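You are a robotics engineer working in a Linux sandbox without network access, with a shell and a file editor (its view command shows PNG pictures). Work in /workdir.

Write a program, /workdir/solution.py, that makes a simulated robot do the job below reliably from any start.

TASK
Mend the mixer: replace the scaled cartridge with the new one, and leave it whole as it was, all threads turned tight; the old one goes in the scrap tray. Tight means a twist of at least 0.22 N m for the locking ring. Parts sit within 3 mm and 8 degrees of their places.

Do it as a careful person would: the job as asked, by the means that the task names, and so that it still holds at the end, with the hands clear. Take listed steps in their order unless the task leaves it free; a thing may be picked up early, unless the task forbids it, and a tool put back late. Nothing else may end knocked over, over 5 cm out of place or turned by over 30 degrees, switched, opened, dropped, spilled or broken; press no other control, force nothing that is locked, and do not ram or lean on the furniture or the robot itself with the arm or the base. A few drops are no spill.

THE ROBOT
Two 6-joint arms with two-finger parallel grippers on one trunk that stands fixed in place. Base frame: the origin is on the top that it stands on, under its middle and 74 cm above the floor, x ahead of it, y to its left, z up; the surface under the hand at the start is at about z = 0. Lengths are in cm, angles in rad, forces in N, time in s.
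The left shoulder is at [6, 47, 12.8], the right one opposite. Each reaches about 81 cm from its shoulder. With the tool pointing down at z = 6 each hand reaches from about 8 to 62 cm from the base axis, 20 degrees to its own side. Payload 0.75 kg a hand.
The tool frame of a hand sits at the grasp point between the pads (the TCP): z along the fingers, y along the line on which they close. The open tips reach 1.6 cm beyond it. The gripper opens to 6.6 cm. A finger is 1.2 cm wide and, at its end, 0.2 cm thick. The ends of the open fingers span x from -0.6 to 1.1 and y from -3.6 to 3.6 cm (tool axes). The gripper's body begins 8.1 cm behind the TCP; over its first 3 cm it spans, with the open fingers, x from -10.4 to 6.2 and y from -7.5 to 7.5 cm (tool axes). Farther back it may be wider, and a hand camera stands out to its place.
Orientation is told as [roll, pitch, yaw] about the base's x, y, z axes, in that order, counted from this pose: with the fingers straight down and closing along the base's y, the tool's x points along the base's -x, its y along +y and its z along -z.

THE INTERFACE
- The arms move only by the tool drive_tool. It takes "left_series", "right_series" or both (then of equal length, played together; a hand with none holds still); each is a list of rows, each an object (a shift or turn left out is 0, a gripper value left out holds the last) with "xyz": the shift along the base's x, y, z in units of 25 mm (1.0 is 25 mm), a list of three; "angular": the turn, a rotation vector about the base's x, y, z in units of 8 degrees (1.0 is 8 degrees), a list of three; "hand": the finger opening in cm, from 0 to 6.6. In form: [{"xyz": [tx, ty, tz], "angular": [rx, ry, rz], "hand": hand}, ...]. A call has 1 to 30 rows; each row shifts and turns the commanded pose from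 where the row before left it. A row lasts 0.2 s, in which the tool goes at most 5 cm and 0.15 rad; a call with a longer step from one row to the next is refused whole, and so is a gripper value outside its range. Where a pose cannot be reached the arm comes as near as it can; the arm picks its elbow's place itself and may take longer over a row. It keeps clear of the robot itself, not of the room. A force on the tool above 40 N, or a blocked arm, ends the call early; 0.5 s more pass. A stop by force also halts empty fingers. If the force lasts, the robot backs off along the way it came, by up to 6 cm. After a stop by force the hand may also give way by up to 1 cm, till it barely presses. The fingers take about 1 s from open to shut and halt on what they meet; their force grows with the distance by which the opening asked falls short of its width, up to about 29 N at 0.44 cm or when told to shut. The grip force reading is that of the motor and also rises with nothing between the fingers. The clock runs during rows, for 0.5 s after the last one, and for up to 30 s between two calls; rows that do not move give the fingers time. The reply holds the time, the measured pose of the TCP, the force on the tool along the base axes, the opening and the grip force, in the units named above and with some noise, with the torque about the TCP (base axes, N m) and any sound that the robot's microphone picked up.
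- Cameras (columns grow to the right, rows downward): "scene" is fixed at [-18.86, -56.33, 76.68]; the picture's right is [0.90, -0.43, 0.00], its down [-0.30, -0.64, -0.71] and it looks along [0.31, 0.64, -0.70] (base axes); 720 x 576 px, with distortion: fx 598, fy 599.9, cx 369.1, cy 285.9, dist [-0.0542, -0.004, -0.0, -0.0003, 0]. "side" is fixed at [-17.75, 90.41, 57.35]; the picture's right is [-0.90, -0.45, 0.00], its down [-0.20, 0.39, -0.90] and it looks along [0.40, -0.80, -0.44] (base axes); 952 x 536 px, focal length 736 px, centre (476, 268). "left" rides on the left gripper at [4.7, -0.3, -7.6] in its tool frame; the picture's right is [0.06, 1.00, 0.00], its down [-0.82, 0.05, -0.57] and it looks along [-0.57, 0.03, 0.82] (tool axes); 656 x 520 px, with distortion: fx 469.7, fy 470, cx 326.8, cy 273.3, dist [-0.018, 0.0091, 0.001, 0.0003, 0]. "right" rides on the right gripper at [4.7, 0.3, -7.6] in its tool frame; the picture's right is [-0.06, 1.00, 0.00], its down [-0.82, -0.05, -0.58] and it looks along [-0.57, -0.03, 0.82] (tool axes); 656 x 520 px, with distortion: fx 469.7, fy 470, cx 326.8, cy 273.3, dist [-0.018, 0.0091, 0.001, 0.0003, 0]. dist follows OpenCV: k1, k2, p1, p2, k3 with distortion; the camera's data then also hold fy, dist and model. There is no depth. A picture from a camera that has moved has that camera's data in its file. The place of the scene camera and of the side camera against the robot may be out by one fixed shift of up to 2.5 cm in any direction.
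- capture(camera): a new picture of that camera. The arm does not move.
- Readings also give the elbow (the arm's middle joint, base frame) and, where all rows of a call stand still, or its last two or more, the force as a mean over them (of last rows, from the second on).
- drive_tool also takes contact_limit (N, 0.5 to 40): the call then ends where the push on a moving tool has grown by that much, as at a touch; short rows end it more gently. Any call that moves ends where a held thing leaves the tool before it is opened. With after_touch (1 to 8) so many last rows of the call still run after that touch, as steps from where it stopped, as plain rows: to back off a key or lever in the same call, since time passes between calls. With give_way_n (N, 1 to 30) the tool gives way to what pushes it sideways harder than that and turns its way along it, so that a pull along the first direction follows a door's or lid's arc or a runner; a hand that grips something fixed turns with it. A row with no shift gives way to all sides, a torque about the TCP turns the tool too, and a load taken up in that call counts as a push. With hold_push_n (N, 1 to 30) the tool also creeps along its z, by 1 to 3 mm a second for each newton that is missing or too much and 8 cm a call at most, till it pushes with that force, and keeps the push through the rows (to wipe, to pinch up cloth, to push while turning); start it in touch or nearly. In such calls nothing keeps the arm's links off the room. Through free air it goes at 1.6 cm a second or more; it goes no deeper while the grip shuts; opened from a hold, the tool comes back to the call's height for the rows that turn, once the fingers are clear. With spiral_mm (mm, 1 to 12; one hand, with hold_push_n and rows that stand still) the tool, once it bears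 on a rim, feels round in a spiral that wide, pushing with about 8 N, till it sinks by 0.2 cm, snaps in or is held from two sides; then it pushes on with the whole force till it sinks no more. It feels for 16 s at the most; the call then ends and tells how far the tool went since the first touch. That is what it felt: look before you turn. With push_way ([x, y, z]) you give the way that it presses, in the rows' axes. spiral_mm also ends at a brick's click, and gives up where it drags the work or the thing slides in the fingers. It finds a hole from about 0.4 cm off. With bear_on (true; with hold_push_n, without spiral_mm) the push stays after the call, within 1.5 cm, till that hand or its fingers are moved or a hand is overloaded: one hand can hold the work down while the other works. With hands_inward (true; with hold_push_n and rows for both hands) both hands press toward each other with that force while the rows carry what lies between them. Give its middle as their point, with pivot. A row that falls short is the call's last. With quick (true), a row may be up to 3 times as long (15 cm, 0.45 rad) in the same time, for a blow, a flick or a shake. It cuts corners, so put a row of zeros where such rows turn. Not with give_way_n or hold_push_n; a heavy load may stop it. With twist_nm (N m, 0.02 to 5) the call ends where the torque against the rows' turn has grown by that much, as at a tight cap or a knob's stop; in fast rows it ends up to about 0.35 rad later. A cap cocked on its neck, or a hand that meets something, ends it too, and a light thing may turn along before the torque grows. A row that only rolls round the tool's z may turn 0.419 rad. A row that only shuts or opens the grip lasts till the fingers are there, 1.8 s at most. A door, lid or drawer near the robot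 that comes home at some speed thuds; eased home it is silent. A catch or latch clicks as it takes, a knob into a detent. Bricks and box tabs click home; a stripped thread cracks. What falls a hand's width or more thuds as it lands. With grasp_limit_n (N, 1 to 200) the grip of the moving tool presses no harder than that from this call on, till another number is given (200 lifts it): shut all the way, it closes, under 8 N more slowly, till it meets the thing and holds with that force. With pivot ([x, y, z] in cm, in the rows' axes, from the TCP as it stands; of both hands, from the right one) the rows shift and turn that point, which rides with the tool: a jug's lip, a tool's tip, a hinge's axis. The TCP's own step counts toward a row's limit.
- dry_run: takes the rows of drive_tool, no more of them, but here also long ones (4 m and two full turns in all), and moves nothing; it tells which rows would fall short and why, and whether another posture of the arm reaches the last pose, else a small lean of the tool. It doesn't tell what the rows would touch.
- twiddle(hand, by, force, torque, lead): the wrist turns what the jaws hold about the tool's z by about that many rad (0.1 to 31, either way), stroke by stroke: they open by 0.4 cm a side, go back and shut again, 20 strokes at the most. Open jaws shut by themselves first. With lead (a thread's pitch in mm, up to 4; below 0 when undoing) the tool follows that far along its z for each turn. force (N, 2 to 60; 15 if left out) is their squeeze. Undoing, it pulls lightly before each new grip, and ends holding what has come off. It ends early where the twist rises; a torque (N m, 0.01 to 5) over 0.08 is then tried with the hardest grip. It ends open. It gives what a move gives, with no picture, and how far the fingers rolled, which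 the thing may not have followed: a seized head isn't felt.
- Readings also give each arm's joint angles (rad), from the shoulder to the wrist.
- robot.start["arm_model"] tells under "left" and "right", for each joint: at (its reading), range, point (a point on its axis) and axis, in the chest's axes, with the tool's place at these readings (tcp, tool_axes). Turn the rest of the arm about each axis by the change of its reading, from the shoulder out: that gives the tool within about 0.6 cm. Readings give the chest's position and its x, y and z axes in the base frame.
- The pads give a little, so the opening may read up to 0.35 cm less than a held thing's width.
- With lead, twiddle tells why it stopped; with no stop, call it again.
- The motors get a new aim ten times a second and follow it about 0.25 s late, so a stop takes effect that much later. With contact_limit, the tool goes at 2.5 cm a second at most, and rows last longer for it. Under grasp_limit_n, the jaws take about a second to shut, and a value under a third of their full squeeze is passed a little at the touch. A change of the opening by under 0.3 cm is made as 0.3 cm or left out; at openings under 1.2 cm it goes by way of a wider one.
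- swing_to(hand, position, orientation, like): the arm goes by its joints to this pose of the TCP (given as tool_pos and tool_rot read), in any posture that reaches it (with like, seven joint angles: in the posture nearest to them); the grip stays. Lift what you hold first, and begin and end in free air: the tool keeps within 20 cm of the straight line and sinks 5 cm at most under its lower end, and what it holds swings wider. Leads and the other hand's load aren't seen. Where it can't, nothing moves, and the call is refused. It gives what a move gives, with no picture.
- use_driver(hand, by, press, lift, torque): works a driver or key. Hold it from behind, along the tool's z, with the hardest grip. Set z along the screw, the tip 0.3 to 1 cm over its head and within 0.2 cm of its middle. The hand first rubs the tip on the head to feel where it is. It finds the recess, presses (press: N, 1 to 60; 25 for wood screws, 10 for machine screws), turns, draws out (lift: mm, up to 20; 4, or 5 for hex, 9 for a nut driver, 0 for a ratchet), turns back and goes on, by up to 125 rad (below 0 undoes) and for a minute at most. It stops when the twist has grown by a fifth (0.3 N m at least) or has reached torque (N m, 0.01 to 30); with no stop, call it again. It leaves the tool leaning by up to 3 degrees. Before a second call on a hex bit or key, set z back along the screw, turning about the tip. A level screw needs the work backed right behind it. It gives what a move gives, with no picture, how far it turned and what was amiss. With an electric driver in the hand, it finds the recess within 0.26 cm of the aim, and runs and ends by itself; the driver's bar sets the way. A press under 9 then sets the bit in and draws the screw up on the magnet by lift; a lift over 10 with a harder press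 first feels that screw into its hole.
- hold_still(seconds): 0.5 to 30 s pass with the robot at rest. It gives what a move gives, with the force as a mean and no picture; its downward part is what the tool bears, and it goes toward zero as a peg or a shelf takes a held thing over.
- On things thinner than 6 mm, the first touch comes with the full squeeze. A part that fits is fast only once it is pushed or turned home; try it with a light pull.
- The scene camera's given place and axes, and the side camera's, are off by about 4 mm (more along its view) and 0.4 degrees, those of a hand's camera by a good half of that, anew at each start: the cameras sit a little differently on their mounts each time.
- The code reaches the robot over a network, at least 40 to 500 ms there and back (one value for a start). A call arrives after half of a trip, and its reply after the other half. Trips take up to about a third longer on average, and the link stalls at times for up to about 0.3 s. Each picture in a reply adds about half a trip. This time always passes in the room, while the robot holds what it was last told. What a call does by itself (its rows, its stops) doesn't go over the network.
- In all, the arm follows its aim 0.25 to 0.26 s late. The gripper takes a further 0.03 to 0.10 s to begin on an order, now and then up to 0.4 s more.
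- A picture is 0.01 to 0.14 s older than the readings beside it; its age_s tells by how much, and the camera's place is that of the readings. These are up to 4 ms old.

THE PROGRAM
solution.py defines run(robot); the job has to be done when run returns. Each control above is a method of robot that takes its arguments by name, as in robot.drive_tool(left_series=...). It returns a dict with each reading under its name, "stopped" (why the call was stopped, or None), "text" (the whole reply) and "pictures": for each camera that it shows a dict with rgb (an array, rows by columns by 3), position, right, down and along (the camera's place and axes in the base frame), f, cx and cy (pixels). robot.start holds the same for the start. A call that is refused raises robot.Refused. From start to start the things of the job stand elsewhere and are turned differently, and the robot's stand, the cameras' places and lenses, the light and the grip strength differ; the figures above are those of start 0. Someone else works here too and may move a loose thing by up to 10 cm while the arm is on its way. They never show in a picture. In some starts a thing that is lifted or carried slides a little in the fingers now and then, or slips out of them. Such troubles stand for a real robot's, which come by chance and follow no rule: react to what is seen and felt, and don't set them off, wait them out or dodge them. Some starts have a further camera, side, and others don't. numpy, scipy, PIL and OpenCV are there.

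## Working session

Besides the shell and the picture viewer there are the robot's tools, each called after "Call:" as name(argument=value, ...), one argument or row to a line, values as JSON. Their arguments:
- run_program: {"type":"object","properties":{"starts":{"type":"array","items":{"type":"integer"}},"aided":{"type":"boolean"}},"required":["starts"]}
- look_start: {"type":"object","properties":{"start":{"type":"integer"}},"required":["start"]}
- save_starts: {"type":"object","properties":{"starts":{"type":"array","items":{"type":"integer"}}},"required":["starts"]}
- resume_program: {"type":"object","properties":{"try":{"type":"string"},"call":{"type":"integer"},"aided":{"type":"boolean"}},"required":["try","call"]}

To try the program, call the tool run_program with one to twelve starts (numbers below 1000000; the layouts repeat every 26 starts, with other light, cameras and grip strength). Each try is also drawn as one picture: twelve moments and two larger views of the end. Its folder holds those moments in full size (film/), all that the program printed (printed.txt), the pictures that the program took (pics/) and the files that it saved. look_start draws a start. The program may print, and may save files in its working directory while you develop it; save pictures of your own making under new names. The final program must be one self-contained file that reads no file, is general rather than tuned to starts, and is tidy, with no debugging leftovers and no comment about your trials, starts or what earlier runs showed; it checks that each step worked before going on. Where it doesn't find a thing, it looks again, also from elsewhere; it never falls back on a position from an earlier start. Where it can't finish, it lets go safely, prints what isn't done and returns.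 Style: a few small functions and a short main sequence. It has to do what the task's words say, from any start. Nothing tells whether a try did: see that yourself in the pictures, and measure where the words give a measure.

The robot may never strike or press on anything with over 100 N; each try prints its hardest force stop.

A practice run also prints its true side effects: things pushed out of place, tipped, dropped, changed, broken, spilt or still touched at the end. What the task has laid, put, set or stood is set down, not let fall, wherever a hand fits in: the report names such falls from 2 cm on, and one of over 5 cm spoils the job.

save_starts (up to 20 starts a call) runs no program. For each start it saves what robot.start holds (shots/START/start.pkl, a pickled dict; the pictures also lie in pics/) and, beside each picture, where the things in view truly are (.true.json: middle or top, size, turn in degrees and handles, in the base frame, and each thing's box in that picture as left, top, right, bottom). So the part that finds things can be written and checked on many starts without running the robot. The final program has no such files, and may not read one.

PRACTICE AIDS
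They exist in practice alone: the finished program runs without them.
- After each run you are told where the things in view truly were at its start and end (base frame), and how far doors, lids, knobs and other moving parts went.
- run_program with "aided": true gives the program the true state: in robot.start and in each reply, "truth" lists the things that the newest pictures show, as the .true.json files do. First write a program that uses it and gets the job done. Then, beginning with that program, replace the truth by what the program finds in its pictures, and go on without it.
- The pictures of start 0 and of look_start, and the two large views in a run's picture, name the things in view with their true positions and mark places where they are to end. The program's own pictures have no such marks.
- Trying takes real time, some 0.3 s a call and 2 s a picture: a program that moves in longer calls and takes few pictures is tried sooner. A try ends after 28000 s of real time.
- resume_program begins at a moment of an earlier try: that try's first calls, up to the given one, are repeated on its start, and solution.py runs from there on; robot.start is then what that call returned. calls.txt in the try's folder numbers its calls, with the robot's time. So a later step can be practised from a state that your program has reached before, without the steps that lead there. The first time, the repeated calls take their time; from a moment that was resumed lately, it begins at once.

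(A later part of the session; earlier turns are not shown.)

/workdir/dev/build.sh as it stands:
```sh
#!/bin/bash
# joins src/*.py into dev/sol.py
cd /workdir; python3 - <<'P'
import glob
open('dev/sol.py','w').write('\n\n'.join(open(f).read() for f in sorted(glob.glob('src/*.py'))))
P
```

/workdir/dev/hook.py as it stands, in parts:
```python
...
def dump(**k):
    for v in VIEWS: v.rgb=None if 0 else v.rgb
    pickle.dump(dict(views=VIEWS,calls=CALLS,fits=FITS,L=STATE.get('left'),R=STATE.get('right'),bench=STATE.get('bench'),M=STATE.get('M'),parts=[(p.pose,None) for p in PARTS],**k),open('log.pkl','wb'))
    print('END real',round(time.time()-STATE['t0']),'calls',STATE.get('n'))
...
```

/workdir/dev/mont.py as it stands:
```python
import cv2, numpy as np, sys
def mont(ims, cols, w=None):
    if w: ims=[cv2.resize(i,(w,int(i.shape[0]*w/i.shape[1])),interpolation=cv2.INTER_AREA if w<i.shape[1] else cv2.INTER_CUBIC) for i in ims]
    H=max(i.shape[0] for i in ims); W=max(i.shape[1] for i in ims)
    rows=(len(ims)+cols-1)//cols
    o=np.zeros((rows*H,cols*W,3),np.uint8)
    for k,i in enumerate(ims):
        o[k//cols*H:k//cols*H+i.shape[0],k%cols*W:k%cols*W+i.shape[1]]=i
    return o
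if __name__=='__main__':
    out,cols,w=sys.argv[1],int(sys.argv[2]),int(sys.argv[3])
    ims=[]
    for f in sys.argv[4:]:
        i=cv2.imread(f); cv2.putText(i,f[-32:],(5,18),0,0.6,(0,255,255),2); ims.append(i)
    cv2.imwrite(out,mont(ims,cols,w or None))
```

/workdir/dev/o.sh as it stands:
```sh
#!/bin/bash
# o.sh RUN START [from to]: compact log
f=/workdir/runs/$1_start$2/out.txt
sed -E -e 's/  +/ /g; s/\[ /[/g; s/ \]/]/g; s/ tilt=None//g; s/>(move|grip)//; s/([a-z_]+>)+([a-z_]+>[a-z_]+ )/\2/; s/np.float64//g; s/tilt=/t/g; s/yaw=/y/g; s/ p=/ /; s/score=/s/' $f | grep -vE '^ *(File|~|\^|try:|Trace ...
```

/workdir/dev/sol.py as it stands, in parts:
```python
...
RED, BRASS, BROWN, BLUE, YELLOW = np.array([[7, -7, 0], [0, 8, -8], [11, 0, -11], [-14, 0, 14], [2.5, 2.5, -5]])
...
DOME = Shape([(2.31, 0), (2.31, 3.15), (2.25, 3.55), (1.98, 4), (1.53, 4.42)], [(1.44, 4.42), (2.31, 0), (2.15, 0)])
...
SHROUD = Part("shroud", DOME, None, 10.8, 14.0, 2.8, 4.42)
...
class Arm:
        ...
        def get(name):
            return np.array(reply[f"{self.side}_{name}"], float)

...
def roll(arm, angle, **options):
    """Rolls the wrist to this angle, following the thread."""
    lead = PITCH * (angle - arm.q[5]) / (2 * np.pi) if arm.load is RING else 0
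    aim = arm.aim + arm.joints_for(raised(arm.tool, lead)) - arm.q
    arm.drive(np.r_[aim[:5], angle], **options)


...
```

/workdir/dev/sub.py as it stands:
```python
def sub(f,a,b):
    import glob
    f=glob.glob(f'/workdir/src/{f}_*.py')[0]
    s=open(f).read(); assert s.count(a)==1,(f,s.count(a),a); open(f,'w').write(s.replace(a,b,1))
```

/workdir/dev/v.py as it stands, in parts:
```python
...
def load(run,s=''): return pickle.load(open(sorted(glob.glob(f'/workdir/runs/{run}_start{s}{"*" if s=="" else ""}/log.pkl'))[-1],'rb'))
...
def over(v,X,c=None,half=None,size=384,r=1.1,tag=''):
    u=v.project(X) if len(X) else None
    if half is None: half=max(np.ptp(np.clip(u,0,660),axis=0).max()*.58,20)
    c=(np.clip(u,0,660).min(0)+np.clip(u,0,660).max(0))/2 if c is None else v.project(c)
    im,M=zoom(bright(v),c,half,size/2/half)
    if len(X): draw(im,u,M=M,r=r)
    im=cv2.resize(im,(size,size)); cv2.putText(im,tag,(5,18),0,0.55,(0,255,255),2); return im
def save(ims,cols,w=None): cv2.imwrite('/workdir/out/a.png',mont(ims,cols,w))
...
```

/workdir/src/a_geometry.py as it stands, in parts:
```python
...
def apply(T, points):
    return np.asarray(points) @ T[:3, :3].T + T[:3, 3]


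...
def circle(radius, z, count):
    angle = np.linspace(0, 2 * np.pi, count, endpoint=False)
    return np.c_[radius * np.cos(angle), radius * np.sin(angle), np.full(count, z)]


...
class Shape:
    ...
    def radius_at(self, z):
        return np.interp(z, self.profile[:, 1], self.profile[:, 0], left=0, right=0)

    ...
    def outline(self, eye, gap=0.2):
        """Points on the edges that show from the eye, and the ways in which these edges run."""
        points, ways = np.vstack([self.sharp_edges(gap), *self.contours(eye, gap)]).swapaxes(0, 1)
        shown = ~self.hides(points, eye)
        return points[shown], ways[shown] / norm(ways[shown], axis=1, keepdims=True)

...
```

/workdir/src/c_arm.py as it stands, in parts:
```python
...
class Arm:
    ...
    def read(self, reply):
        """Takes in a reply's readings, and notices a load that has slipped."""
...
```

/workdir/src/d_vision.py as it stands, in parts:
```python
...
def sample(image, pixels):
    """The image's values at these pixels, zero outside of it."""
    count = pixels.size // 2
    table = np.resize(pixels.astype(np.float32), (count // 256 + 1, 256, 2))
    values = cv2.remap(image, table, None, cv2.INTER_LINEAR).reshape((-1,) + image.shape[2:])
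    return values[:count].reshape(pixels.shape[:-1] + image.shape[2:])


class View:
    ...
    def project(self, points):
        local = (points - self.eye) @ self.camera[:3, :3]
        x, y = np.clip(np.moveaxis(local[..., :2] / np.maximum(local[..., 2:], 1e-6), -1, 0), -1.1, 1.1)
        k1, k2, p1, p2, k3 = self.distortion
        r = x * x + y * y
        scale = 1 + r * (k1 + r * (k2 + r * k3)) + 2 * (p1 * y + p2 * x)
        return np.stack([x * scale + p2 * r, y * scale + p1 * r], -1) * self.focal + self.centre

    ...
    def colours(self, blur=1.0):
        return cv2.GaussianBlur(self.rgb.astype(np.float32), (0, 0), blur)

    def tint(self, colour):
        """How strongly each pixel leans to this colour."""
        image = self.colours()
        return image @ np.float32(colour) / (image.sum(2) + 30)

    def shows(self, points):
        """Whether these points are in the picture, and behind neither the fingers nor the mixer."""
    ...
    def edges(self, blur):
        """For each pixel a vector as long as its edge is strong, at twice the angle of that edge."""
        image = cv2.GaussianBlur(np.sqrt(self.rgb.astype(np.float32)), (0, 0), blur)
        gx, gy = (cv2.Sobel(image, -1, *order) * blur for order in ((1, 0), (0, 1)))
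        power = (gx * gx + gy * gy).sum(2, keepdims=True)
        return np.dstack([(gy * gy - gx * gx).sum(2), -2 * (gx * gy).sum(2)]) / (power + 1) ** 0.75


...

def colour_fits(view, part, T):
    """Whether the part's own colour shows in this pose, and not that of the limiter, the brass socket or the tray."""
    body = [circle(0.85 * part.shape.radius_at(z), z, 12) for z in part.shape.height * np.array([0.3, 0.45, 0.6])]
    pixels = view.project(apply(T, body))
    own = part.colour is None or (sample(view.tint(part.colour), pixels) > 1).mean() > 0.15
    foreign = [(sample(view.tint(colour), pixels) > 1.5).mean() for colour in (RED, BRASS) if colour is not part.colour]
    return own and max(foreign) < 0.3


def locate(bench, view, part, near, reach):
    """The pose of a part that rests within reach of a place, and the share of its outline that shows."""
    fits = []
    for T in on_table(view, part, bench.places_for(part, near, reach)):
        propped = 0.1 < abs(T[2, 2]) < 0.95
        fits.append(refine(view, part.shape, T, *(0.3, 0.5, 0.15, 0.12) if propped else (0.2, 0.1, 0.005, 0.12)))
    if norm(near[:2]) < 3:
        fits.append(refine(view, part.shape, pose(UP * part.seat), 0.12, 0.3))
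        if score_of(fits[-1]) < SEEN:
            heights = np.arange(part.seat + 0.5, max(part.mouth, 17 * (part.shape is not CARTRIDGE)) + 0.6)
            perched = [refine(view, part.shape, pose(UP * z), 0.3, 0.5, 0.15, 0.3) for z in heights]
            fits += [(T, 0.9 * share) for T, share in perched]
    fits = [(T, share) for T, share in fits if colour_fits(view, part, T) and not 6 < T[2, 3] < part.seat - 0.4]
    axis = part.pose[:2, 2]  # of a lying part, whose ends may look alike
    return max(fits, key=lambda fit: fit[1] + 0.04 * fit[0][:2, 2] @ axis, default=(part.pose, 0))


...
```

```bash
cd /workdir; W=230 dev/o.sh 031 29 296 330 | grep -v "VIEW.*[a-z] $"; echo ...; W=230 dev/o.sh 031 29 518 670 | grep -v ">push\|>steer\|VIEW.*[a-z] $\|look_from>travel" | head -90
```

```text
#296 r 504 steer>push [-3.14 -13.46 6.66] t[-0.2 -0.3] y0 F=[0.1 0.7 3.1] Tz=0.03 w=3.6 
 refine v48 [-3. -13.54 -0.06] y-0.8 t[-0.3 0.2] up=1.0 s0.87
#298 r 506 steer>push [-3.14 -13.53 6.09] t[-0.2 -0.2] y-0 F=[0.1 0.5 3.9] Tz=0.01 w=3.6 
#299 r 506 steer>push [-3.14 -13.51 5.66] t[-0.2 -0.2] y-0 F=[-0.9 1.3 3.4] Tz=-0.04 w=3.6 
#300 r 507 steer>push [-3.12 -13.53 5.11] t[-0.2 -0.2] y0 F=[-0.6 0.6 2.9] Tz=-0.08 w=3.6 
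#301 r 509 reach_for>close_on [-3.2 -13.6 4.8] t[-0.3 -0.] y0 F=[-0.4 2.9 2.7] Tz=-0.04 w=0.0 T: sca [-1.65 -13.4 0.] y0 t0
#302 r 510 reach_for>close_on [-3.2 -13.8 4.79] t[-0.3 -0.6] y0 F=[-1.7 -7. -0.7] Tz=-0.04 w=3.6 
#303 r 511 reach_for>close_on [-3.2 -13.81 5.04] t[-0.4 -1.1] y-0 F=[-0.8 -0.3 -2.8] Tz=0.04 w=3.6 
#304 r 512 steer>push [-3.17 -13.66 5.09] t[-0.3 -0.6] y-0 F=[-1. -1.8 -0.9] Tz=-0.03 w=3.6 
#305 r 513 reach_for>close_on [-3.15 -13.61 5.11] t[-0.2 -0.4] y-0 F=[0.3 -2.3 -1.] Tz=-0.03 w=0.0 
#306 r 515 reach_for>close_on [-3.15 -13.61 5.12] t[-0.2 -0.4] y-0 F=[-0.4 -4. -0.5] Tz=-0.07 w=3.6 
#307 r 516 reach_for>close_on [-3.18 -13.74 5.58] t[-0.4 -1.4] y-0 F=[0.5 0.5 -3.] Tz=-0.02 w=3.6 
#308 r 517 steer>push [-3.15 -13.6 5.66] t[-0.4 -1.1] y-0 F=[-1.1 0.7 -2.4] Tz=-0.02 w=3.6 
#309 r 518 steer>push [-3.07 -13.2 5.67] t[-0.3 0.1] y-0 F=[0. 1.9 1.1] Tz=-0.04 w=3.6 
#310 r 519 reach_for>close_on [-3.11 -13.18 5.64] t[-0.4 0.1] y-0 F=[-1.1 3.3 0.5] Tz=-0.05 w=0.0 
#311 r 520 reach_for>close_on [-3.05 -13.21 5.62] t[-0.1 0.1] y-0 F=[-0.7 0. 0.5] Tz=-0.01 w=3.6 
#312 r 521 reach_for>close_on [-3.18 -13.62 5.78] t[-0.5 -1.4] y-0 F=[0. -0.4 -4.3] Tz=-0.03 w=3.6 
#313 r 522 descend>steer [-3.07 -12.89 5.8] t[-0.2 0.8] y-0 F=[2.2 7. -0.7] Tz=0.0 w=3.6 
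Once more, as the fingers missed the scaled cartridge.
#314 r 527 look_from>travel [0.98 -39.98 25.4] t[0.3 1.3] y60 F=[1.5 4.8 1.9] Tz=-0.1 w=6.6 
#316 r 532 look_from>travel [-2.49 -15.78 15.21] t[0.1 0.] y81 F=[0.3 0.9 2.2] Tz=-0.08 w=6.6 
 locate rtridge v50 [-1.56 -13.46 -0.08] y-1.3 t[-0.2 -0.] up=1.0 s0.82
 best_grasp [-0.26 0.]
#318 r 540 reach_for>travel [-1.64 -13.56 9.19] t[0.1 0.1] y-15 F=[0.4 0.2 2.2] Tz=0.05 w=3.6 
 refine v51 [-1.46 -13.44 -0.13] y-1.7 t[-0.6 -0.1] up=1.0 s0.86
#320 r 541 descend>steer [-1.6 -13.48 8.49] t[0.1 -0.2] y-17 F=[0.3 -0.8 1.8] Tz=0.06 w=3.6 
#321 r 542 steer>push [-1.57 -13.39 7.83] t[0.1 -0.2] y-17 F=[-0.3 1.4 2.7] Tz=0.04 w=3.6 
#322 r 543 steer>push [-1.58 -13.42 7.21] t[0.2 -0.3] y-17 F=[0.6 1.3 2.7] Tz=0.06 w=3.6 
#323 r 544 steer>push [-1.49 -13.48 6.58] t[0.2 -0.3] y-17 F=[-0.3 0.7 2.9] Tz=0.01 w=3.6 
 refine v52 [-1.43 -13.48 -0.1] y-2.1 t[-1. 0.1] up=1.0 s0.84
#325 r 546 steer>push [-1.46 -13.5 6.04] t[0.1 -0.3] y-17 F=[0.3 0.4 2.9] Tz=0.02 w=3.6 
#326 r 547 steer>push [-1.47 -13.43 5.51] t[0.1 -0.3] y-17 F=[-0.1 0.9 1.9] Tz=0.03 w=3.6 
#327 r 548 steer>push [-1.47 -13.47 5.07] t[0.1 -0.3] y-17 F=[-0.6 0.4 3.7] Tz=0.02 w=3.6 
#328 r 549 reach_for>close_on [-1.52 -13.47 5.04] t[-0.2 -0.3] y-17 F=[-0.4 -1. 4.5] Tz=0.0 w=1.67 T: sca [-1.65 -13.5 0.] y0 t0
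#329 r 550 scrap>take [-1.54 -13.93 7.44] t[-0.4 -2.1] y-17 F=[0. 0.1 -4.6] Tz=-0.02 w=1.67 foot=[-1.48 -14.11 2.3] T: sca [-1.65 -14. 2.4] y0 t2
#330 r 555 look_from>travel [3.87 -35.32 17.91] t[0.8 1.2] y59 F=[1.8 6.3 0.] Tz=-0.12 w=1.67 foot=[3.95 -35.1 12.77] T: sca [3.73 -35.15 12.9] y77 t2
...
#521 l 856 put_on>let_go [-0.35 -0.07 15.75] t[-0.9 0.] y2 F=[0.7 -1.3 2.8] Tz=0.04 w=4.56 
#522 l 857 put_on>let_go [-0.34 0.07 18.65] t[-1.3 2.] y1 F=[-1.5 0. -3.9] Tz=0.06 w=4.56 
 locate limiter v72 [-0.05 0.04 14.11] y0.0 t[0.2 1.1] up=1.0 s0.91
 locate shroud v73 [13.61 0.08 -0.23] y-0.2 t[-0.2 0.1] up=1.0 s0.85
 best_grasp [0. 0.]
#527 l 872 reach_for>travel [13.74 0.35 6.68] t[0.7 0.8] y0 F=[0. -2.3 3.] Tz=0.05 w=6.6 T: shroud [15. -5.7 0.] y3 t0
#528 VIEW 74 take>reach_for T: shroud [15.4 -7.6 0.] y3 t0
 refine v74 [13.62 -0.09 -0.19] y-0.2 t[-0.1 0.1] up=1.0 s0.07
Once more, as the shroud is no longer there.
 locate shroud v75 [8.26 -2.64 2.32] y-0.2 t[57.3 -0.2] up=0.0 s0.34
 locate shroud v76 [8.15 2.87 2.31] y9.3 t[56.5 9.3] up=0.0 s0.38
 locate shroud v77 [4.29 -6.41 5.03] y86.8 t[3.2 57.2] up=-0.0 s0.69
 locate shroud v78 [4.24 6.33 5.04] y-86.5 t[3.5 -57.2] up=-0.0 s0.78
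 locate shroud v79 [15.4 -7.74 -0.08] y-0.2 t[0.2 -0.1] up=1.0 s0.81
 locate shroud v80 [15.38 -7.77 -0.05] y-0.2 t[0.2 -0.2] up=1.0 s0.75
 locate shroud v81 [17.92 -5.74 2.29] y-102.3 t[-12.2 -56.] up=0.0 s0.54
 locate shroud v82 [6.86 3.54 5.02] y179.7 t[-57.3 0.3] up=0.0 s0.70
 locate shroud v83 [6.23 -3.82 4.92] y179.4 t[-57.3 0.6] up=0.0 s0.81
 locate shroud v84 [3.22 7.46 5.05] y-89.7 t[0.3 -57.3] up=0.0 s0.73
 locate shroud v85 [15.45 -7.83 -0.16] y-0.2 t[-0.1 0.2] up=1.0 s0.77
 locate shroud v86 [15.42 -7.83 -0.15] y-0.2 t[0. 0.1] up=1.0 s0.75
 best_grasp [0. -0.44]
#555 l 968 reach_for>travel [6.4 -3.98 24.07] t[-18.9 2.9] y176 F=[-5.1 10.1 -4.9] Tz=-0.06 w=6.6 
#556 l 970 reach_for>travel [6.29 -4.02 9.95] t[-24.9 1.5] y179 F=[1. -1.7 2.4] Tz=0.1 w=6.6 
 refine v87 [5.88 -4.14 4.89] y179.8 t[-57.3 0.2] up=0.0 s0.31
Once more, as the shroud is no longer there.
 locate shroud v88 [6.2 -3.83 4.91] y179.2 t[-57.3 0.8] up=0.0 s0.81
 best_grasp [0. -0.79]
#560 l 984 reach_for>travel [7.07 -4.19 8.98] t[-40.4 2.7] y179 F=[1.3 -2.1 2.] Tz=0.07 w=6.6 
 refine v89 [6.22 -3.83 5.17] y178.9 t[-57.3 1.1] up=0.0 s0.32
Once more, as the shroud is no longer there.
 locate shroud v90 [6.2 -3.77 4.92] y179.2 t[-57.3 0.8] up=0.0 s0.82
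 locate shroud v91 [6.22 3.44 5.07] y-179.5 t[-57.3 -0.5] up=0.0 s0.79
 locate shroud v92 [6.2 -4.27 5.1] y-178.6 t[-57.3 -1.4] up=0.0 s0.81
 locate shroud v93 [5.78 -4.01 5.06] y180.0 t[-57.3 0.] up=0.0 s0.89
 locate shroud v94 [5.15 -4.16 5.09] y179.5 t[-57.3 0.5] up=-0.0 s0.80
 locate shroud v95 [3.03 -6.8 5.01] y88.2 t[1.8 57.3] up=-0.0 s0.75
 locate shroud v96 [5.56 3.19 5.07] y-178.1 t[-57.3 -1.9] up=-0.0 s0.83
 locate shroud v97 [0.24 0.08 14.27] y90.7 t[-0.7 57.3] up=0.0 s0.61
 locate shroud v98 [0.19 0.04 10.43] y-0.2 t[-9. 2.3] up=1.0 s0.61
 locate shroud v99 [5.23 4.91 5.] y177.5 t[-57.2 2.5] up=-0.0 s0.72
 locate shroud v100 [6.16 -3.85 4.99] y179.4 t[-57.3 0.6] up=0.0 s0.81
 locate shroud v101 [15.51 -7.79 -0.11] y179.2 t[0. -0.1] up=1.0 s0.82
 locate shroud v102 [15.46 -7.73 -0.04] y179.2 t[0.1 -0.2] up=1.0 s0.83
 locate shroud v103 [15.38 -7.8 -0.14] y179.2 t[-0. -0.2] up=1.0 s0.71
 locate shroud v104 [48.48 3.86 2.26] y-85.9 t[4.1 -57.1] up=-0.0 s0.55
 locate shroud v105 [15.27 6.65 4.4] y179.2 t[-0.1 -0.] up=-1.0 s0.45
 locate shroud v106 [15.51 -7.86 -0.04] y179.2 t[0.1 0.] up=1.0 s0.70
 locate shroud v107 [15.46 -7.84 -0.16] y179.2 t[-0.2 0.3] up=1.0 s0.73
 locate shroud v108 [6.25 7.3 2.34] y-80.7 t[9.3 -56.5] up=0.0 s0.71
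 locate shroud v109 [7.51 5.26 5.04] y177.9 t[-57.3 2.1] up=0.0 s0.70
 locate shroud v110 [6.67 5.38 5.15] y-179.5 t[-57.3 -0.5] up=0.0 s0.80
 locate shroud v111 [16.47 17.4 2.28] y107.7 t[-17.4 54.6] up=0.0 s0.64
 locate shroud v112 [16.65 17.22 2.32] y110.8 t[-20.3 53.6] up=-0.0 s0.64
 locate shroud v113 [16.72 18.51 2.3] y121.8 t[-30.2 48.7] up=-0.0 s0.66
 locate shroud v114 [5.62 5.02 5.01] y178.0 t[-57.3 2.] up=-0.0 s0.76
 locate shroud v115 [5.39 5.01 5.16] y178.4 t[-57.3 1.6] up=-0.0 s0.71
 locate shroud v116 [16.14 17.92 2.26] y97.1 t[-7.1 56.9] up=-0.0 s0.52
 locate shroud v117 [16.59 17.14 2.32] y110.0 t[-19.6 53.9] up=-0.0 s0.59
 best_grasp [0. -0.44]
#618 l 1206 reach_for>travel [8.27 8.52 23.62] t[-2.4 -0.6] y-107 F=[-4.5 5.7 -4.9] Tz=0.05 w=6.6 
#619 l 1212 reach_for>travel [5.77 4.9 9.68] t[-25.9 0.2] y179 F=[1. -1.6 2.3] Tz=0.12 w=6.6 
 refine v118 [5.98 5.42 4.95] y-177.8 t[-57.3 -2.2] up=-0.0 s0.28
Once more, as the shroud is no longer there.
 locate shroud v119 [3.07 7.73 5.03] y-86.6 t[3.4 -57.2] up=0.0 s0.66
 locate shroud v120 [-2.43 6.3 5.04] y-88.5 t[1.5 -57.3] up=-0.0 s0.68
 locate shroud v121 [6.3 -3.57 4.98] y178.8 t[-57.3 1.2] up=0.0 s0.77
 locate shroud v122 [5.68 -3.21 5.] y178.0 t[-57.3 2.] up=-0.0 s0.77
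 locate shroud v123 [16.21 17.5 2.28] y113.9 t[-23.2 52.4] up=0.0 s0.82
 locate shroud v124 [15.31 -7.75 -0.02] y178.0 t[0.2 -0.1] up=1.0 s0.79
 locate shroud v125 [5.56 4.04 5.08] y179.3 t[-57.3 0.7] up=-0.0 s0.78
 locate shroud v126 [0.28 -0.03 14.48] y90.6 t[-0.6 57.3] up=0.0 s0.61
 locate shroud v127 [-0.16 0.2 13.32] y1.6 t[-19.2 -9.] up=0.9 s0.45
 locate shroud v128 [-5.69 4.99 5.11] y1.0 t[57.3 1.] up=-0.0 s0.77
 locate shroud v129 [6.14 -3.81 4.97] y179.1 t[-57.3 0.9] up=0.0 s0.78
 locate shroud v130 [16.18 17.86 2.2] y95.7 t[-5.7 57.] up=-0.0 s0.54
 locate shroud v131 [16.56 17.09 2.33] y108.9 t[-18.6 54.2] up=-0.0 s0.62
 locate shroud v132 [15.46 -7.85 -0.14] y178.0 t[-0.1 0.2] up=1.0 s0.75
 locate shroud v133 [3.22 7.45 5.02] y-89.9 t[0.1 -57.3] up=0.0 s0.72
 best_grasp [-3.14 0.44]
#652 l 1340 reach_for>travel [-5.77 4.77 10.22] t[23.4 0.5] y-179 F=[-0.6 -1.7 2.7] Tz=-0.03 w=6.6 
 refine v134 [-5.77 4.46 4.85] y0.4 t[57.3 0.4] up=-0.0 s0.68
#655 l 1342 take>reach_for [-4.98 4.66 12.45] t[24. 2.2] y-179 F=[0.5 0.4 -4.3] Tz=-0.02 w=6.6 
Once more, as the hand met something on its way to the shroud.
 locate shroud v135 [-5.87 5.01 5.13] y0.7 t[57.3 0.7] up=-0.0 s0.75
 locate shroud v136 [-15.1 24.54 2.31] y43.9 t[41.3 39.7] up=0.0 s0.61
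 locate shroud v137 [-21.22 -17.66 2.37] y98.5 t[-8.5 56.7] up=-0.0 s0.64
 locate shroud v138 [-21.53 -19.5 2.32] y12.3 t[56. 12.2] up=0.0 s0.59
 locate shroud v139 [15.39 -7.73 -0.12] y0.4 t[0.1 -0.1] up=1.0 s0.90
 locate shroud v140 [16.02 17.36 2.28] y115.4 t[-24.6 51.7] up=0.0 s0.77
```

```bash
cd /workdir/dev; cat > t8.py <<'E'
from v import *
L=load(sys.argv[1],sys.argv[2]); V=L['views']; ims=[]
for i in map(int,sys.argv[3:]):
    for f in L['fits']:
        if f['view']==i:
            v=V[i]; T=f['T']; P=apply(T,f['shape'].outline(apply(inv(T),v.eye))[0]); P=P[v.shows(P)]
            ims.append(over(v,P,c=apply(T,f['shape'].middle),half=150,size=300,r=.8,tag=f"{i} {f['score']:.2f}")); break
save(ims,4)
E
python3 t8.py 031 29 78 79 83 85 93 96 110 123 134 139 73 140
```

```text
(no output)
```

View /workdir/out/a.png

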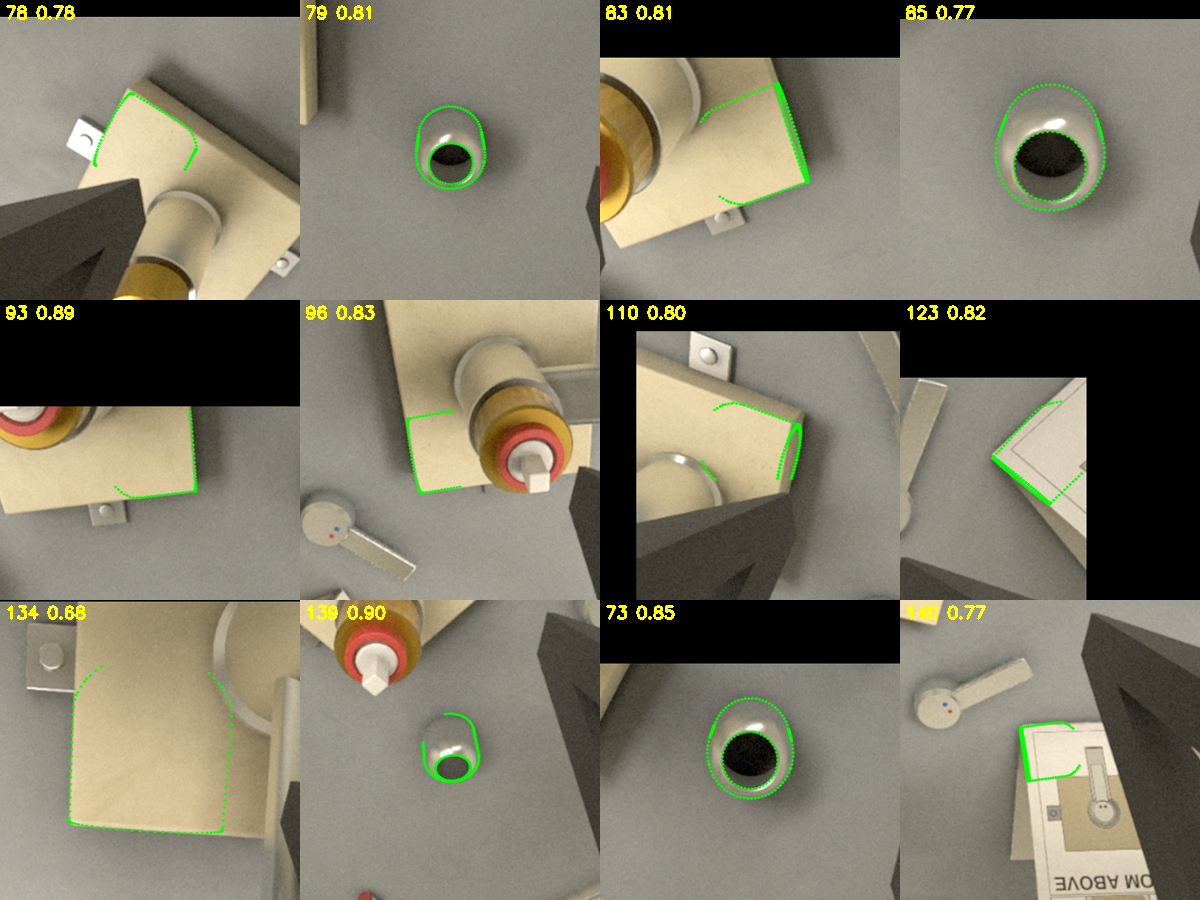

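```bash
cd /workdir/dev; cat > t9.py <<'E'
from v import *
import os
rows=[]
for d in sorted(glob.glob('/workdir/runs/02[1-9]_start*')+glob.glob('/workdir/runs/03*_start*')):
    try: L=pickle.load(open(d+'/log.pkl','rb'))
    except Exception as e: continue
    V=L['views']; M=L['M']
    for f in L['fits']:
        if f.get('part')!='shroud' or f['score']<0.45: continue
        v=V[f['view']]; T=f['T']; o=[o for o in (v.truth or []) if 'shroud' in o['name']]
        mid=apply(T,DOME.middle); true=bool(o) and norm(np.array(o[0]['centre'])-M-mid)<1.3
        if not hasattr(v,'opening'): continue
        rows.append((os.path.basename(d),f['view'],true,T,f['score'],v))
pickle.dump(rows,open('/workdir/out/shroud.pkl','wb'))
print(len(rows))
E
python3 t9.py; cat > t10.py <<'E'
from v import *
rows=pickle.load(open('/workdir/out/shroud.pkl','rb'))
G={}
for d,i,true,T,s,v in rows:
    body=np.vstack([circle(0.8*DOME.radius_at(z),z,24) for z in DOME.height*np.array([.3,.45,.6])])
    P=apply(T,body); sh=v.shows(P); 
    if not sh.any(): print(d,i,'none shown',true); continue
    g=sample(v.colours().sum(2),v.project(P))[sh]
    f=g.std()/g.mean()
    G.setdefault((true,'lying' if abs(T[2,2])<.5 else 'up' if T[2,2]>0 else 'down'),[]).append((f,s,d,i))
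for k,x in G.items():
    f=np.array([a[0] for a in x]); s=np.array([a[1] for a in x])
    print(k,len(x),'feat',np.percentile(f,[0,5,25,50,75,95,100]).round(3).tolist(),'score',np.percentile(s,[0,5,25,50,75,95,100]))
    if k==(True,'lying'): print([(round(a[0],2),round(a[1],2),a[2],a[3]) for a in x])
    if k==(False,'lying'): print([(round(float(a[0]),2),round(float(a[1]),2)) for a in x if a[1]>.68])
E
python3 t10.py | sed 's/np.float[0-9]*//g'
```

```text
314
(np.True_, 'up') 229 feat [0.273, 0.287, 0.319, 0.344, 0.368, 0.408, 0.525] score [0.7  0.79 0.82 0.85 0.89 0.95 1.  ]
(np.False_, 'down') 1 feat [0.554, 0.554, 0.554, 0.554, 0.554, 0.554, 0.554] score [0.55 0.55 0.55 0.55 0.55 0.55 0.55]
(np.False_, 'lying') 74 feat [0.016, 0.022, 0.041, 0.068, 0.15, 0.36, 0.904] score [0.47 0.5  0.61 0.71 0.77 0.83 0.91]
[(0.9, 0.77), (0.02, 0.71), (0.04, 0.69), (0.03, 0.91), (0.06, 0.74), (0.08, 0.71), (0.1, 0.8), (0.16, 0.73), (0.03, 0.69), (0.04, 0.69), (0.03, 0.78), (0.08, 0.7), (0.15, 0.81), (0.02, 0.73), (0.15, 0.81), (0.15, 0.82), (0.08, 0.79), (0.13, 0.81), (0.15, 0.89), (0.08, 0.8), (0.04, 0.75), (0.1, 0.83), (0.06, 0.72), (0.15, 0.81), (0.43, 0.71), (0.1, 0.7), (0.07, 0.8), (0.06, 0.76), (0.07, 0.71), (0.03, 0.68), (0.15, 0.77), (0.18, 0.77), (0.05, 0.82), (0.03, 0.78), (0.04, 0.77), (0.15, 0.78), (0.02, 0.72), (0.04, 0.75), (0.04, 0.77), (0.02, 0.84), (0.04, 0.76), (0.06, 0.72), (0.05, 0.83), (0.05, 0.77)]
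(np.True_, 'lying') 6 feat [0.141, 0.141, 0.146, 0.163, 0.177, 0.24, 0.259] score [0.87 0.88 0.9  0.93 0.95 0.97 0.97]
[((0.16), (0.92), '026_start14', 36), ((0.14), (0.95), '026_start14', 40), ((0.14), (0.96), '026_start14', 89), ((0.18), (0.97), '026_start3', 35), ((0.26), (0.89), '026_start3', 36), ((0.17), (0.87), '026_start3', 39)]
(np.False_, 'up') 4 feat [0.385, 0.389, 0.405, 0.413, 0.415, 0.416, 0.416] score [0.45 0.46 0.47 0.53 0.59 0.61 0.61]
```

```bash
cd /workdir/dev; cat > t10.py <<'E'
from v import *
rows=pickle.load(open('/workdir/out/shroud.pkl','rb'))
G={}; ims=[]
for d,i,true,T,s,v in rows:
    body=np.vstack([circle(0.8*DOME.radius_at(z),z,12) for z in DOME.height*np.array([.3,.45,.6])])
    body=np.array([circle(0.85*DOME.radius_at(z),z,12) for z in DOME.height*np.array([.3,.45,.6])])
    P=apply(T,body)
    g=np.log(sample(v.colours().sum(2),v.project(P))+10)
    f1=np.median(abs(g-np.roll(g,1,1)))
    f2=np.median(abs(g-np.median(g)))
    f3=np.percentile(g,90)-np.median(g)
    G.setdefault((bool(true),'lying' if abs(T[2,2])<.5 else 'up' if T[2,2]>0 else 'down'),[]).append((f1,f2,f3,s))
    if true and abs(T[2,2])<.5: ims.append(over(v,P.reshape(-1,3),c=apply(T,DOME.middle),half=110,size=200,r=.8))
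for k,x in G.items():
    x=np.array(x); x=x[x[:,3]>.66]
    if len(x): print(k,len(x)); print(np.percentile(x,[0,5,25,50,75,90,95,100],axis=0).T.round(3).tolist())
save(ims,6)
E
python3 t10.py | sed 's/\], /]\n /g'
```

```text
(True, 'up') 229
[[0.062, 0.089, 0.121, 0.148, 0.174, 0.205, 0.214, 0.283]
 [0.07, 0.104, 0.128, 0.151, 0.187, 0.226, 0.245, 1.207]
 [0.128, 0.168, 0.22, 0.269, 0.296, 0.332, 0.354, 2.11]
 [0.698, 0.785, 0.819, 0.847, 0.885, 0.938, 0.949, 0.995]]
(False, 'lying') 46
[[0.01, 0.011, 0.018, 0.029, 0.066, 0.077, 0.084, 0.157]
 [0.014, 0.017, 0.025, 0.044, 0.115, 0.133, 0.142, 0.515]
 [0.015, 0.019, 0.034, 0.051, 0.122, 0.14, 0.154, 1.203]
 [0.662, 0.683, 0.716, 0.767, 0.8, 0.826, 0.836, 0.907]]
(True, 'lying') 6
[[0.078, 0.082, 0.097, 0.117, 0.144, 0.153, 0.153, 0.154]
 [0.094, 0.102, 0.128, 0.133, 0.15, 0.18, 0.193, 0.206]
 [0.126, 0.133, 0.16, 0.178, 0.211, 0.228, 0.232, 0.236]
 [0.871, 0.876, 0.897, 0.932, 0.954, 0.964, 0.967, 0.971]]
```

View /workdir/out/a.png

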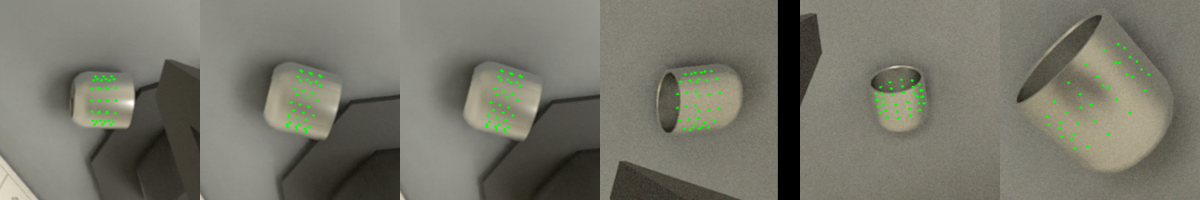

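```bash
cd /workdir/dev; cat > t10.py <<'E'
from v import *
rows=pickle.load(open('/workdir/out/shroud.pkl','rb'))
G={}
for d,i,true,T,s,v in rows[::1]:
    if true and T[2,2]>.5 and i%3: continue
    f=[]
    for r in (.85,.65):
        P=apply(T,np.array([circle(r*DOME.radius_at(z),z,12) for z in DOME.height*np.array([.3,.45,.6])]))
        g=np.log(sample(v.colours().sum(2),v.project(P))+10); f.append(np.median(abs(np.diff(g))))
    E=v.edges(1.2); points,ways=DOME.outline(apply(inv(T),v.eye)); px=v.project(apply(T,points)); sp=.2*470/norm(T[:3,3]-v.eye)
    run=v.project(apply(T,points+.02*ways))-px; a=2*np.arctan2(run[:,1],run[:,0]); st=np.clip((sample(E,px)*np.c_[np.cos(a),np.sin(a)]).sum(1)/1.3,0,1)
    for k,m in ((.6,.6),(1.5,.6),(1.5,.8)):
        w=1/np.exp(-(cdist(px,px)/(k*sp))**2).sum(1); sh=w*v.shows(apply(T,points)); f.append(st@sh/max(sh.sum(),m*w.sum()))
    G.setdefault((bool(true),'lying' if abs(T[2,2])<.5 else 'up' if T[2,2]>0 else 'down'),[]).append((*f,s))
for k,x in G.items():
    x=np.array(x); x=x[x[:,-1]>.66]
    if len(x): print(k,len(x)); print(np.percentile(x,[0,5,25,50,75,90,95,100],axis=0).T.round(3).tolist())
E
python3 t10.py | sed 's/\], /]\n /g'
```

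```text
(True, 'up') 60
[[0.059, 0.08, 0.099, 0.135, 0.16, 0.185, 0.224, 0.32]
 [0.057, 0.124, 0.171, 0.206, 0.238, 0.301, 0.334, 0.434]
 [0.749, 0.776, 0.801, 0.84, 0.88, 0.937, 0.945, 0.982]
 [0.752, 0.78, 0.803, 0.841, 0.881, 0.94, 0.946, 0.982]
 [0.752, 0.78, 0.803, 0.841, 0.881, 0.94, 0.946, 0.982]
 [0.75, 0.788, 0.829, 0.854, 0.883, 0.941, 0.949, 0.978]]
(False, 'lying') 46
[[0.01, 0.011, 0.017, 0.029, 0.057, 0.068, 0.089, 0.153]
 [0.007, 0.008, 0.013, 0.018, 0.039, 0.051, 0.058, 0.182]
 [0.662, 0.683, 0.716, 0.767, 0.798, 0.818, 0.833, 0.908]
 [0.656, 0.67, 0.7, 0.747, 0.77, 0.802, 0.825, 0.882]
 [0.536, 0.57, 0.655, 0.696, 0.743, 0.769, 0.772, 0.817]
 [0.662, 0.683, 0.716, 0.767, 0.8, 0.826, 0.836, 0.907]]
(True, 'lying') 6
[[0.074, 0.078, 0.093, 0.11, 0.149, 0.162, 0.164, 0.166]
 [0.041, 0.048, 0.074, 0.092, 0.1, 0.103, 0.103, 0.104]
 [0.87, 0.875, 0.896, 0.929, 0.952, 0.963, 0.967, 0.97]
 [0.876, 0.88, 0.895, 0.926, 0.95, 0.963, 0.968, 0.973]
 [0.876, 0.88, 0.895, 0.926, 0.95, 0.963, 0.968, 0.973]
 [0.871, 0.876, 0.897, 0.932, 0.954, 0.964, 0.967, 0.971]]
```

```bash
cd /workdir/dev; cat > /tmp/e.py <<'E'
from sub import sub
sub('d','''def colour_fits(view, part, T):
    """Whether the part's own colour shows in this pose, and not that of the limiter, the brass socket or the tray."""
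    body = [circle(0.85 * part.shape.radius_at(z), z, 12) for z in part.shape.height * np.array([0.3, 0.45, 0.6])]
    pixels = view.project(apply(T, body))
    own = part.colour is None or (sample(view.tint(part.colour), pixels) > 1).mean() > 0.15
    foreign = [(sample(view.tint(colour), pixels) > 1.5).mean() for colour in (RED, BRASS) if colour is not part.colour]
    return own and max(foreign) < 0.3
''','''def doubt(view, part, T):
    """How much the colours inside its outline speak against a part in this pose, from 0 to 1."""
    body = [circle(0.85 * part.shape.radius_at(z), z, 12) for z in part.shape.height * np.array([0.3, 0.45, 0.6])]
    pixels = view.project(apply(T, body))
    own = part.colour is None or (sample(view.tint(part.colour), pixels) > 1).mean() > 0.15
    foreign = [(sample(view.tint(colour), pixels) > 1.5).mean() for colour in (RED, BRASS) if colour is not part.colour]
    if not own or max(foreign) > 0.3:
        return 1
    if part is SHROUD and abs(T[2, 2]) < 0.5:  # on its side it looks like any corner, but for its sheen
        sheen = np.median(abs(np.diff(np.log(sample(view.colours().sum(2), pixels) + 10))))
        return 0.1 if sheen > 0.055 else 0.25
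    return 0
''')
sub('d','''    fits = [(T, share) for T, share in fits if colour_fits(view, part, T) and not 6 < T[2, 3] < part.seat - 0.4]
''','''    fits = [(T, share - doubt(view, part, T)) for T, share in fits if not 6 < T[2, 3] < part.seat - 0.4]
''')
E
python3 -c "
import sys; sys.path.insert(0,'/workdir/dev'); exec(open('/tmp/e.py').read())"; ./build.sh; cd ..;  W=250 dev/o.sh 031 41 205 256 | grep -v ">push\|>steer\|VIEW.*[a-z] $\|look_from>travel"| head -50; echo; W=250 dev/o.sh 031 44 340 362 | grep -v "VIEW.*[a-z] $\|look_from>travel"
```

```text
#205 l 393 regrip>close_on [-0.01 0.12 14.16] t[-0. 0.5] y122 F=[-2.6 4.8 0.2] Tz=0.0 w=3.88 
#206 l 400 unscrew>roll [0.3 -0.2 14.27] t[0.2 0.] y-34 F=[1.4 -2.6 0.1] Tz=-0.12 w=3.88 foot=[0.24 -0.07 11.72] T: ring [0. 0. 11.7] y101 t0
#207 l 404 unscrew>roll [0.14 0.1 14.21] t[-0.1 0.9] y89 F=[0.5 2.7 1.5] Tz=-0.15 w=3.88 foot=[0.06 0.02 11.66] T: ring [0. -0.1 11.7] y-137 t1
#212 l 409 take>lift [0.18 -0.01 15.31] t[-0.3 1.2] y89 F=[0. -0.2 -5.8] Tz=-0.1 w=3.88 foot=[0.09 -0.08 12.75] T: ring [0. -0.1 12.7] y-136 t2 | sca [-0.05 0. 10.2] y0 t0
#213 l 410 take>lift [0.15 -0.05 16.61] t[-0.3 1.] y89 F=[0.4 -0.2 -3.6] Tz=-0.09 w=3.53 foot=[0.07 -0.13 14.05] T: ring [0. 0. 11.6] y-136 t0
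#214 l 411 take>lift [0.17 -0.05 16.83] t[-0.2 0.7] y89 F=[1.2 -2.1 0.3] Tz=-0.07 w=0.7 foot=[0.08 -0.13 12.78] {'stopped': 'stopped in row 1 (left hand): the held thing left the tool; the commanded pose is now the measured one'} T: sca [0.05 0. 10.2
Once more, as the locking ring has slid down in the fingers.
#215 l 414 set_down>travel [-0.9 0.86 21.34] t[-0. 0.2] y80 F=[0.2 -0.4 -0.2] Tz=-0.07 w=0.0 foot=[-1. 0.76 17.29] {'stopped': 'stopped in row 4 (left hand): the held thing left the tool; the commanded pose is now the measured one'} T: ring [0. 0. 11
Once more, as the locking ring has slipped out of the fingers.
 locate ng ring v39 [-0.01 0.01 11.59] y-0.0 t[0.3 -0.1] up=1.0 s0.86
 locate ng ring v40 [0.02 -0.02 11.58] y-0.0 t[-0.7 0.8] up=1.0 s1.00
 locate ng ring v41 [0.08 0.03 11.83] y-0.0 t[0.3 -0.] up=1.0 s0.98
 locate ng ring v42 [0.04 0.07 11.76] y0.0 t[-0. -0.2] up=1.0 s0.96
 locate ng ring v43 [-0.06 0.08 11.84] y-0.0 t[-0.7 0.4] up=1.0 s0.95
 locate ng ring v44 [-0.11 0. 11.81] y0.0 t[-0.6 -0.3] up=1.0 s0.96
 locate ng ring v45 [0.14 0.18 11.26] y0.0 t[-1.5 -1.9] up=1.0 s0.92
 locate ng ring v46 [-0.02 0.1 11.77] y-0.0 t[-0.5 1.3] up=1.0 s0.92
 locate ng ring v47 [-0.02 0.11 11.72] y-0.0 t[0. -0.2] up=1.0 s0.88
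 best_grasp [0. 0.]
#234 l 469 reach_for>travel [-0.04 0.4 19.02] t[-0.2 -2.6] y-1 F=[0.1 -0.3 3.2] Tz=-0.1 w=5.92 
 refine v48 [-0.07 0.02 11.75] y-0.0 t[-0.1 -0.2] up=1.0 s0.91
 refine v49 [-0.08 0.01 11.71] y-0.0 t[0.1 -0.3] up=1.0 s0.85
#245 l 480 reach_for>close_on [-0.1 -0.07 14.11] t[0.3 -0.4] y0 F=[-0.3 0.3 3.2] Tz=0.06 w=3.88 
#246 l 481 unscrew>regrip [-0.12 0.03 14.02] t[0.2 -0.] y0 F=[-0.8 0.8 1.5] Tz=0.04 w=5.35 
#247 l 488 regrip>roll [0.1 0.07 13.43] t[2.2 0.9] y157 F=[1.8 -8.1 0.9] Tz=0.13 w=5.35 
#248 l 490 regrip>roll [-0.01 0.01 13.45] t[2. 0.4] y123 F=[1.1 -7.6 1.5] Tz=0.09 w=5.35 
#253 l 496 regrip>close_on [0.16 -0.07 14.36] t[0.1 -0.5] y122 F=[-2. 1.1 1.7] Tz=0.08 w=3.92 
#254 l 500 unscrew>roll [2.6 1.25 14.38] t[1.9 2.8] y-138 F=[0.4 -0.6 0.7] Tz=0.04 w=0.0 foot=[2.63 1.21 11.72] {'stopped': 'stopped in row 15 (left hand): the held thing left the tool; the commanded pose is now the measured one'} T: ring [0. 0. 11.6
Once more, as the locking ring has slipped out of the fingers.
 locate ng ring v50 [-0.01 0.08 11.72] y-0.0 t[0.2 -0.2] up=1.0 s0.93

#340 l 579 steer>push [-10.81 -3.85 7.41] t[0.1 -0.2] y-85 F=[-0.5 -0.9 2.4] Tz=-0.08 w=3.65 
#341 l 580 steer>push [-10.77 -3.77 6.62] t[0.2 -0.1] y-85 F=[0.5 -1. 3.3] Tz=-0.08 w=3.65 
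 refine v55 [-10.78 -3.85 -0.05] y76.9 t[-0.3 -0.] up=1.0 s0.39
#343 l 581 steer>push [-10.65 -3.86 6.09] t[0.2 -0.1] y-85 F=[-0.4 -1.1 3.2] Tz=-0.06 w=3.65 
#344 l 582 steer>push [-10.63 -3.8 5.68] t[0.2 -0.1] y-85 F=[-0.4 -1.4 2.6] Tz=-0.07 w=3.65 
#345 l 583 steer>push [-10.69 -4. 5.34] t[0.1 -0.5] y-84 F=[-0.9 -1.3 4.8] Tz=-0.02 w=3.65 
#346 l 584 steer>push [-10.66 -4.04 5.28] t[0.1 -0.8] y-85 F=[0.4 -5.8 7.9] Tz=-0.1 w=3.65 
#347 l 585 steer>push [-10.65 -4.09 5.27] t[0.2 -1.2] y-84 F=[0.3 -11.1 9.] Tz=-0.13 w=3.65 
#348 l 586 settle>steer [-10.64 -4.09 5.28] t[0.2 -1.3] y-85 F=[2.1 -13.4 6.3] Tz=-0.42 w=3.65 
#349 l 587 settle>steer [-10.64 -4.08 5.26] t[0.2 -1.1] y-85 F=[2.7 -11.1 3.3] Tz=-0.68 w=3.65 
#350 l 588 reach_for>close_on [-9.61 -3.97 5.23] t[0.8 -0.3] y-84 F=[8.1 -9.2 4.4] Tz=-0.58 w=1.68 T: new [-9.79 -3.85 0.] y87 t0
#351 l 589 refit>take [-10.7 -3.28 7.43] t[-0.1 2.3] y-84 F=[2.7 -15.3 -8.9] Tz=-0.36 w=1.65 foot=[-11.96 -2.85 2.23] T: new [-10.89 -2.95 2.2] y87 t3
#352 l 594 put_on>travel [-0.73 -0.38 20.04] t[-0.8 -0.9] y-164 F=[-0.3 -0.8 3.4] Tz=0.13 w=1.65 foot=[-0.81 0.8 14.81] T: new [-0.95 -0.38 14.8] y6 t21
#353 VIEW 56 put_on>check_hold T: new [-0.95 -0.38 14.7] y6 t21
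 refine v56 [-1.52 1.19 15.36] y-0.4 t[1.1 -0.7] up=1.0 s0.21
Once more, as the new cartridge is askew in the fingers.
#354 l 600 set_down>travel [-1.48 -12.9 10.19] t[0.4 0.2] y-45 F=[1.1 -1.4 2.6] Tz=0.02 w=1.65 foot=[-2.55 -13.49 4.96] T: new [-1.49 -12.98 5.] y125 t20
#355 l 601 steer>push [-1.83 -12.94 8.85] t[0.5 0.2] y-45 F=[0.5 -1. 3.] Tz=-0.09 w=1.65 foot=[-2.9 -13.53 3.62] T: new [-1.79 -12.98 3.6] y125 t20
#356 l 602 steer>push [-2.04 -12.93 7.48] t[0.4 0.2] y-45 F=[1.2 -1.2 2.7] Tz=-0.08 w=1.65 foot=[-3.11 -13.52 2.25] T: new [-1.99 -12.98 2.3] y125 t20
#357 l 603 steer>push [-2.02 -12.85 6.22] t[0.4 0.2] y-45 F=[0.9 -0.8 2.3] Tz=-0.11 w=1.65 foot=[-3.09 -13.45 0.99] T: new [-1.99 -12.98 1.] y125 t20
#358 l 604 lower>push [-2.02 -12.87 5.98] t[0.4 0.2] y-45 F=[0.8 -0.7 3.3] Tz=-0.07 w=1.65 foot=[-3.09 -13.47 0.75] T: new [-1.99 -12.98 0.8] y125 t20
#359 l 605 lower>push [-2.03 -12.88 5.78] t[0.4 0.2] y-45 F=[-0.4 -1.2 3.2] Tz=-0.08 w=1.65 foot=[-3.1 -13.47 0.55] T: new [-1.99 -12.98 0.6] y125 t20
#360 l 606 lower>push [-2.04 -12.85 5.55] t[0.4 0.2] y-45 F=[-0.1 -1.6 2.2] Tz=-0.05 w=1.65 foot=[-3.1 -13.44 0.32] T: new [-1.99 -12.98 0.3] y125 t20
#361 l 607 lower>push [-2.02 -12.87 5.43] t[0.5 0.1] y-45 F=[-0.5 -0.9 4.9] Tz=-0.07 w=1.65 foot=[-3.08 -13.47 0.21] T: new [-1.99 -12.98 0.2] y125 t20
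#362 l 608 lower>push [-2.02 -12.88 5.42] t[0.5 0.1] y-45 F=[0.5 -3. 8.3] Tz=-0.02 w=1.65 foot=[-3.08 -13.49 0.2] 
```

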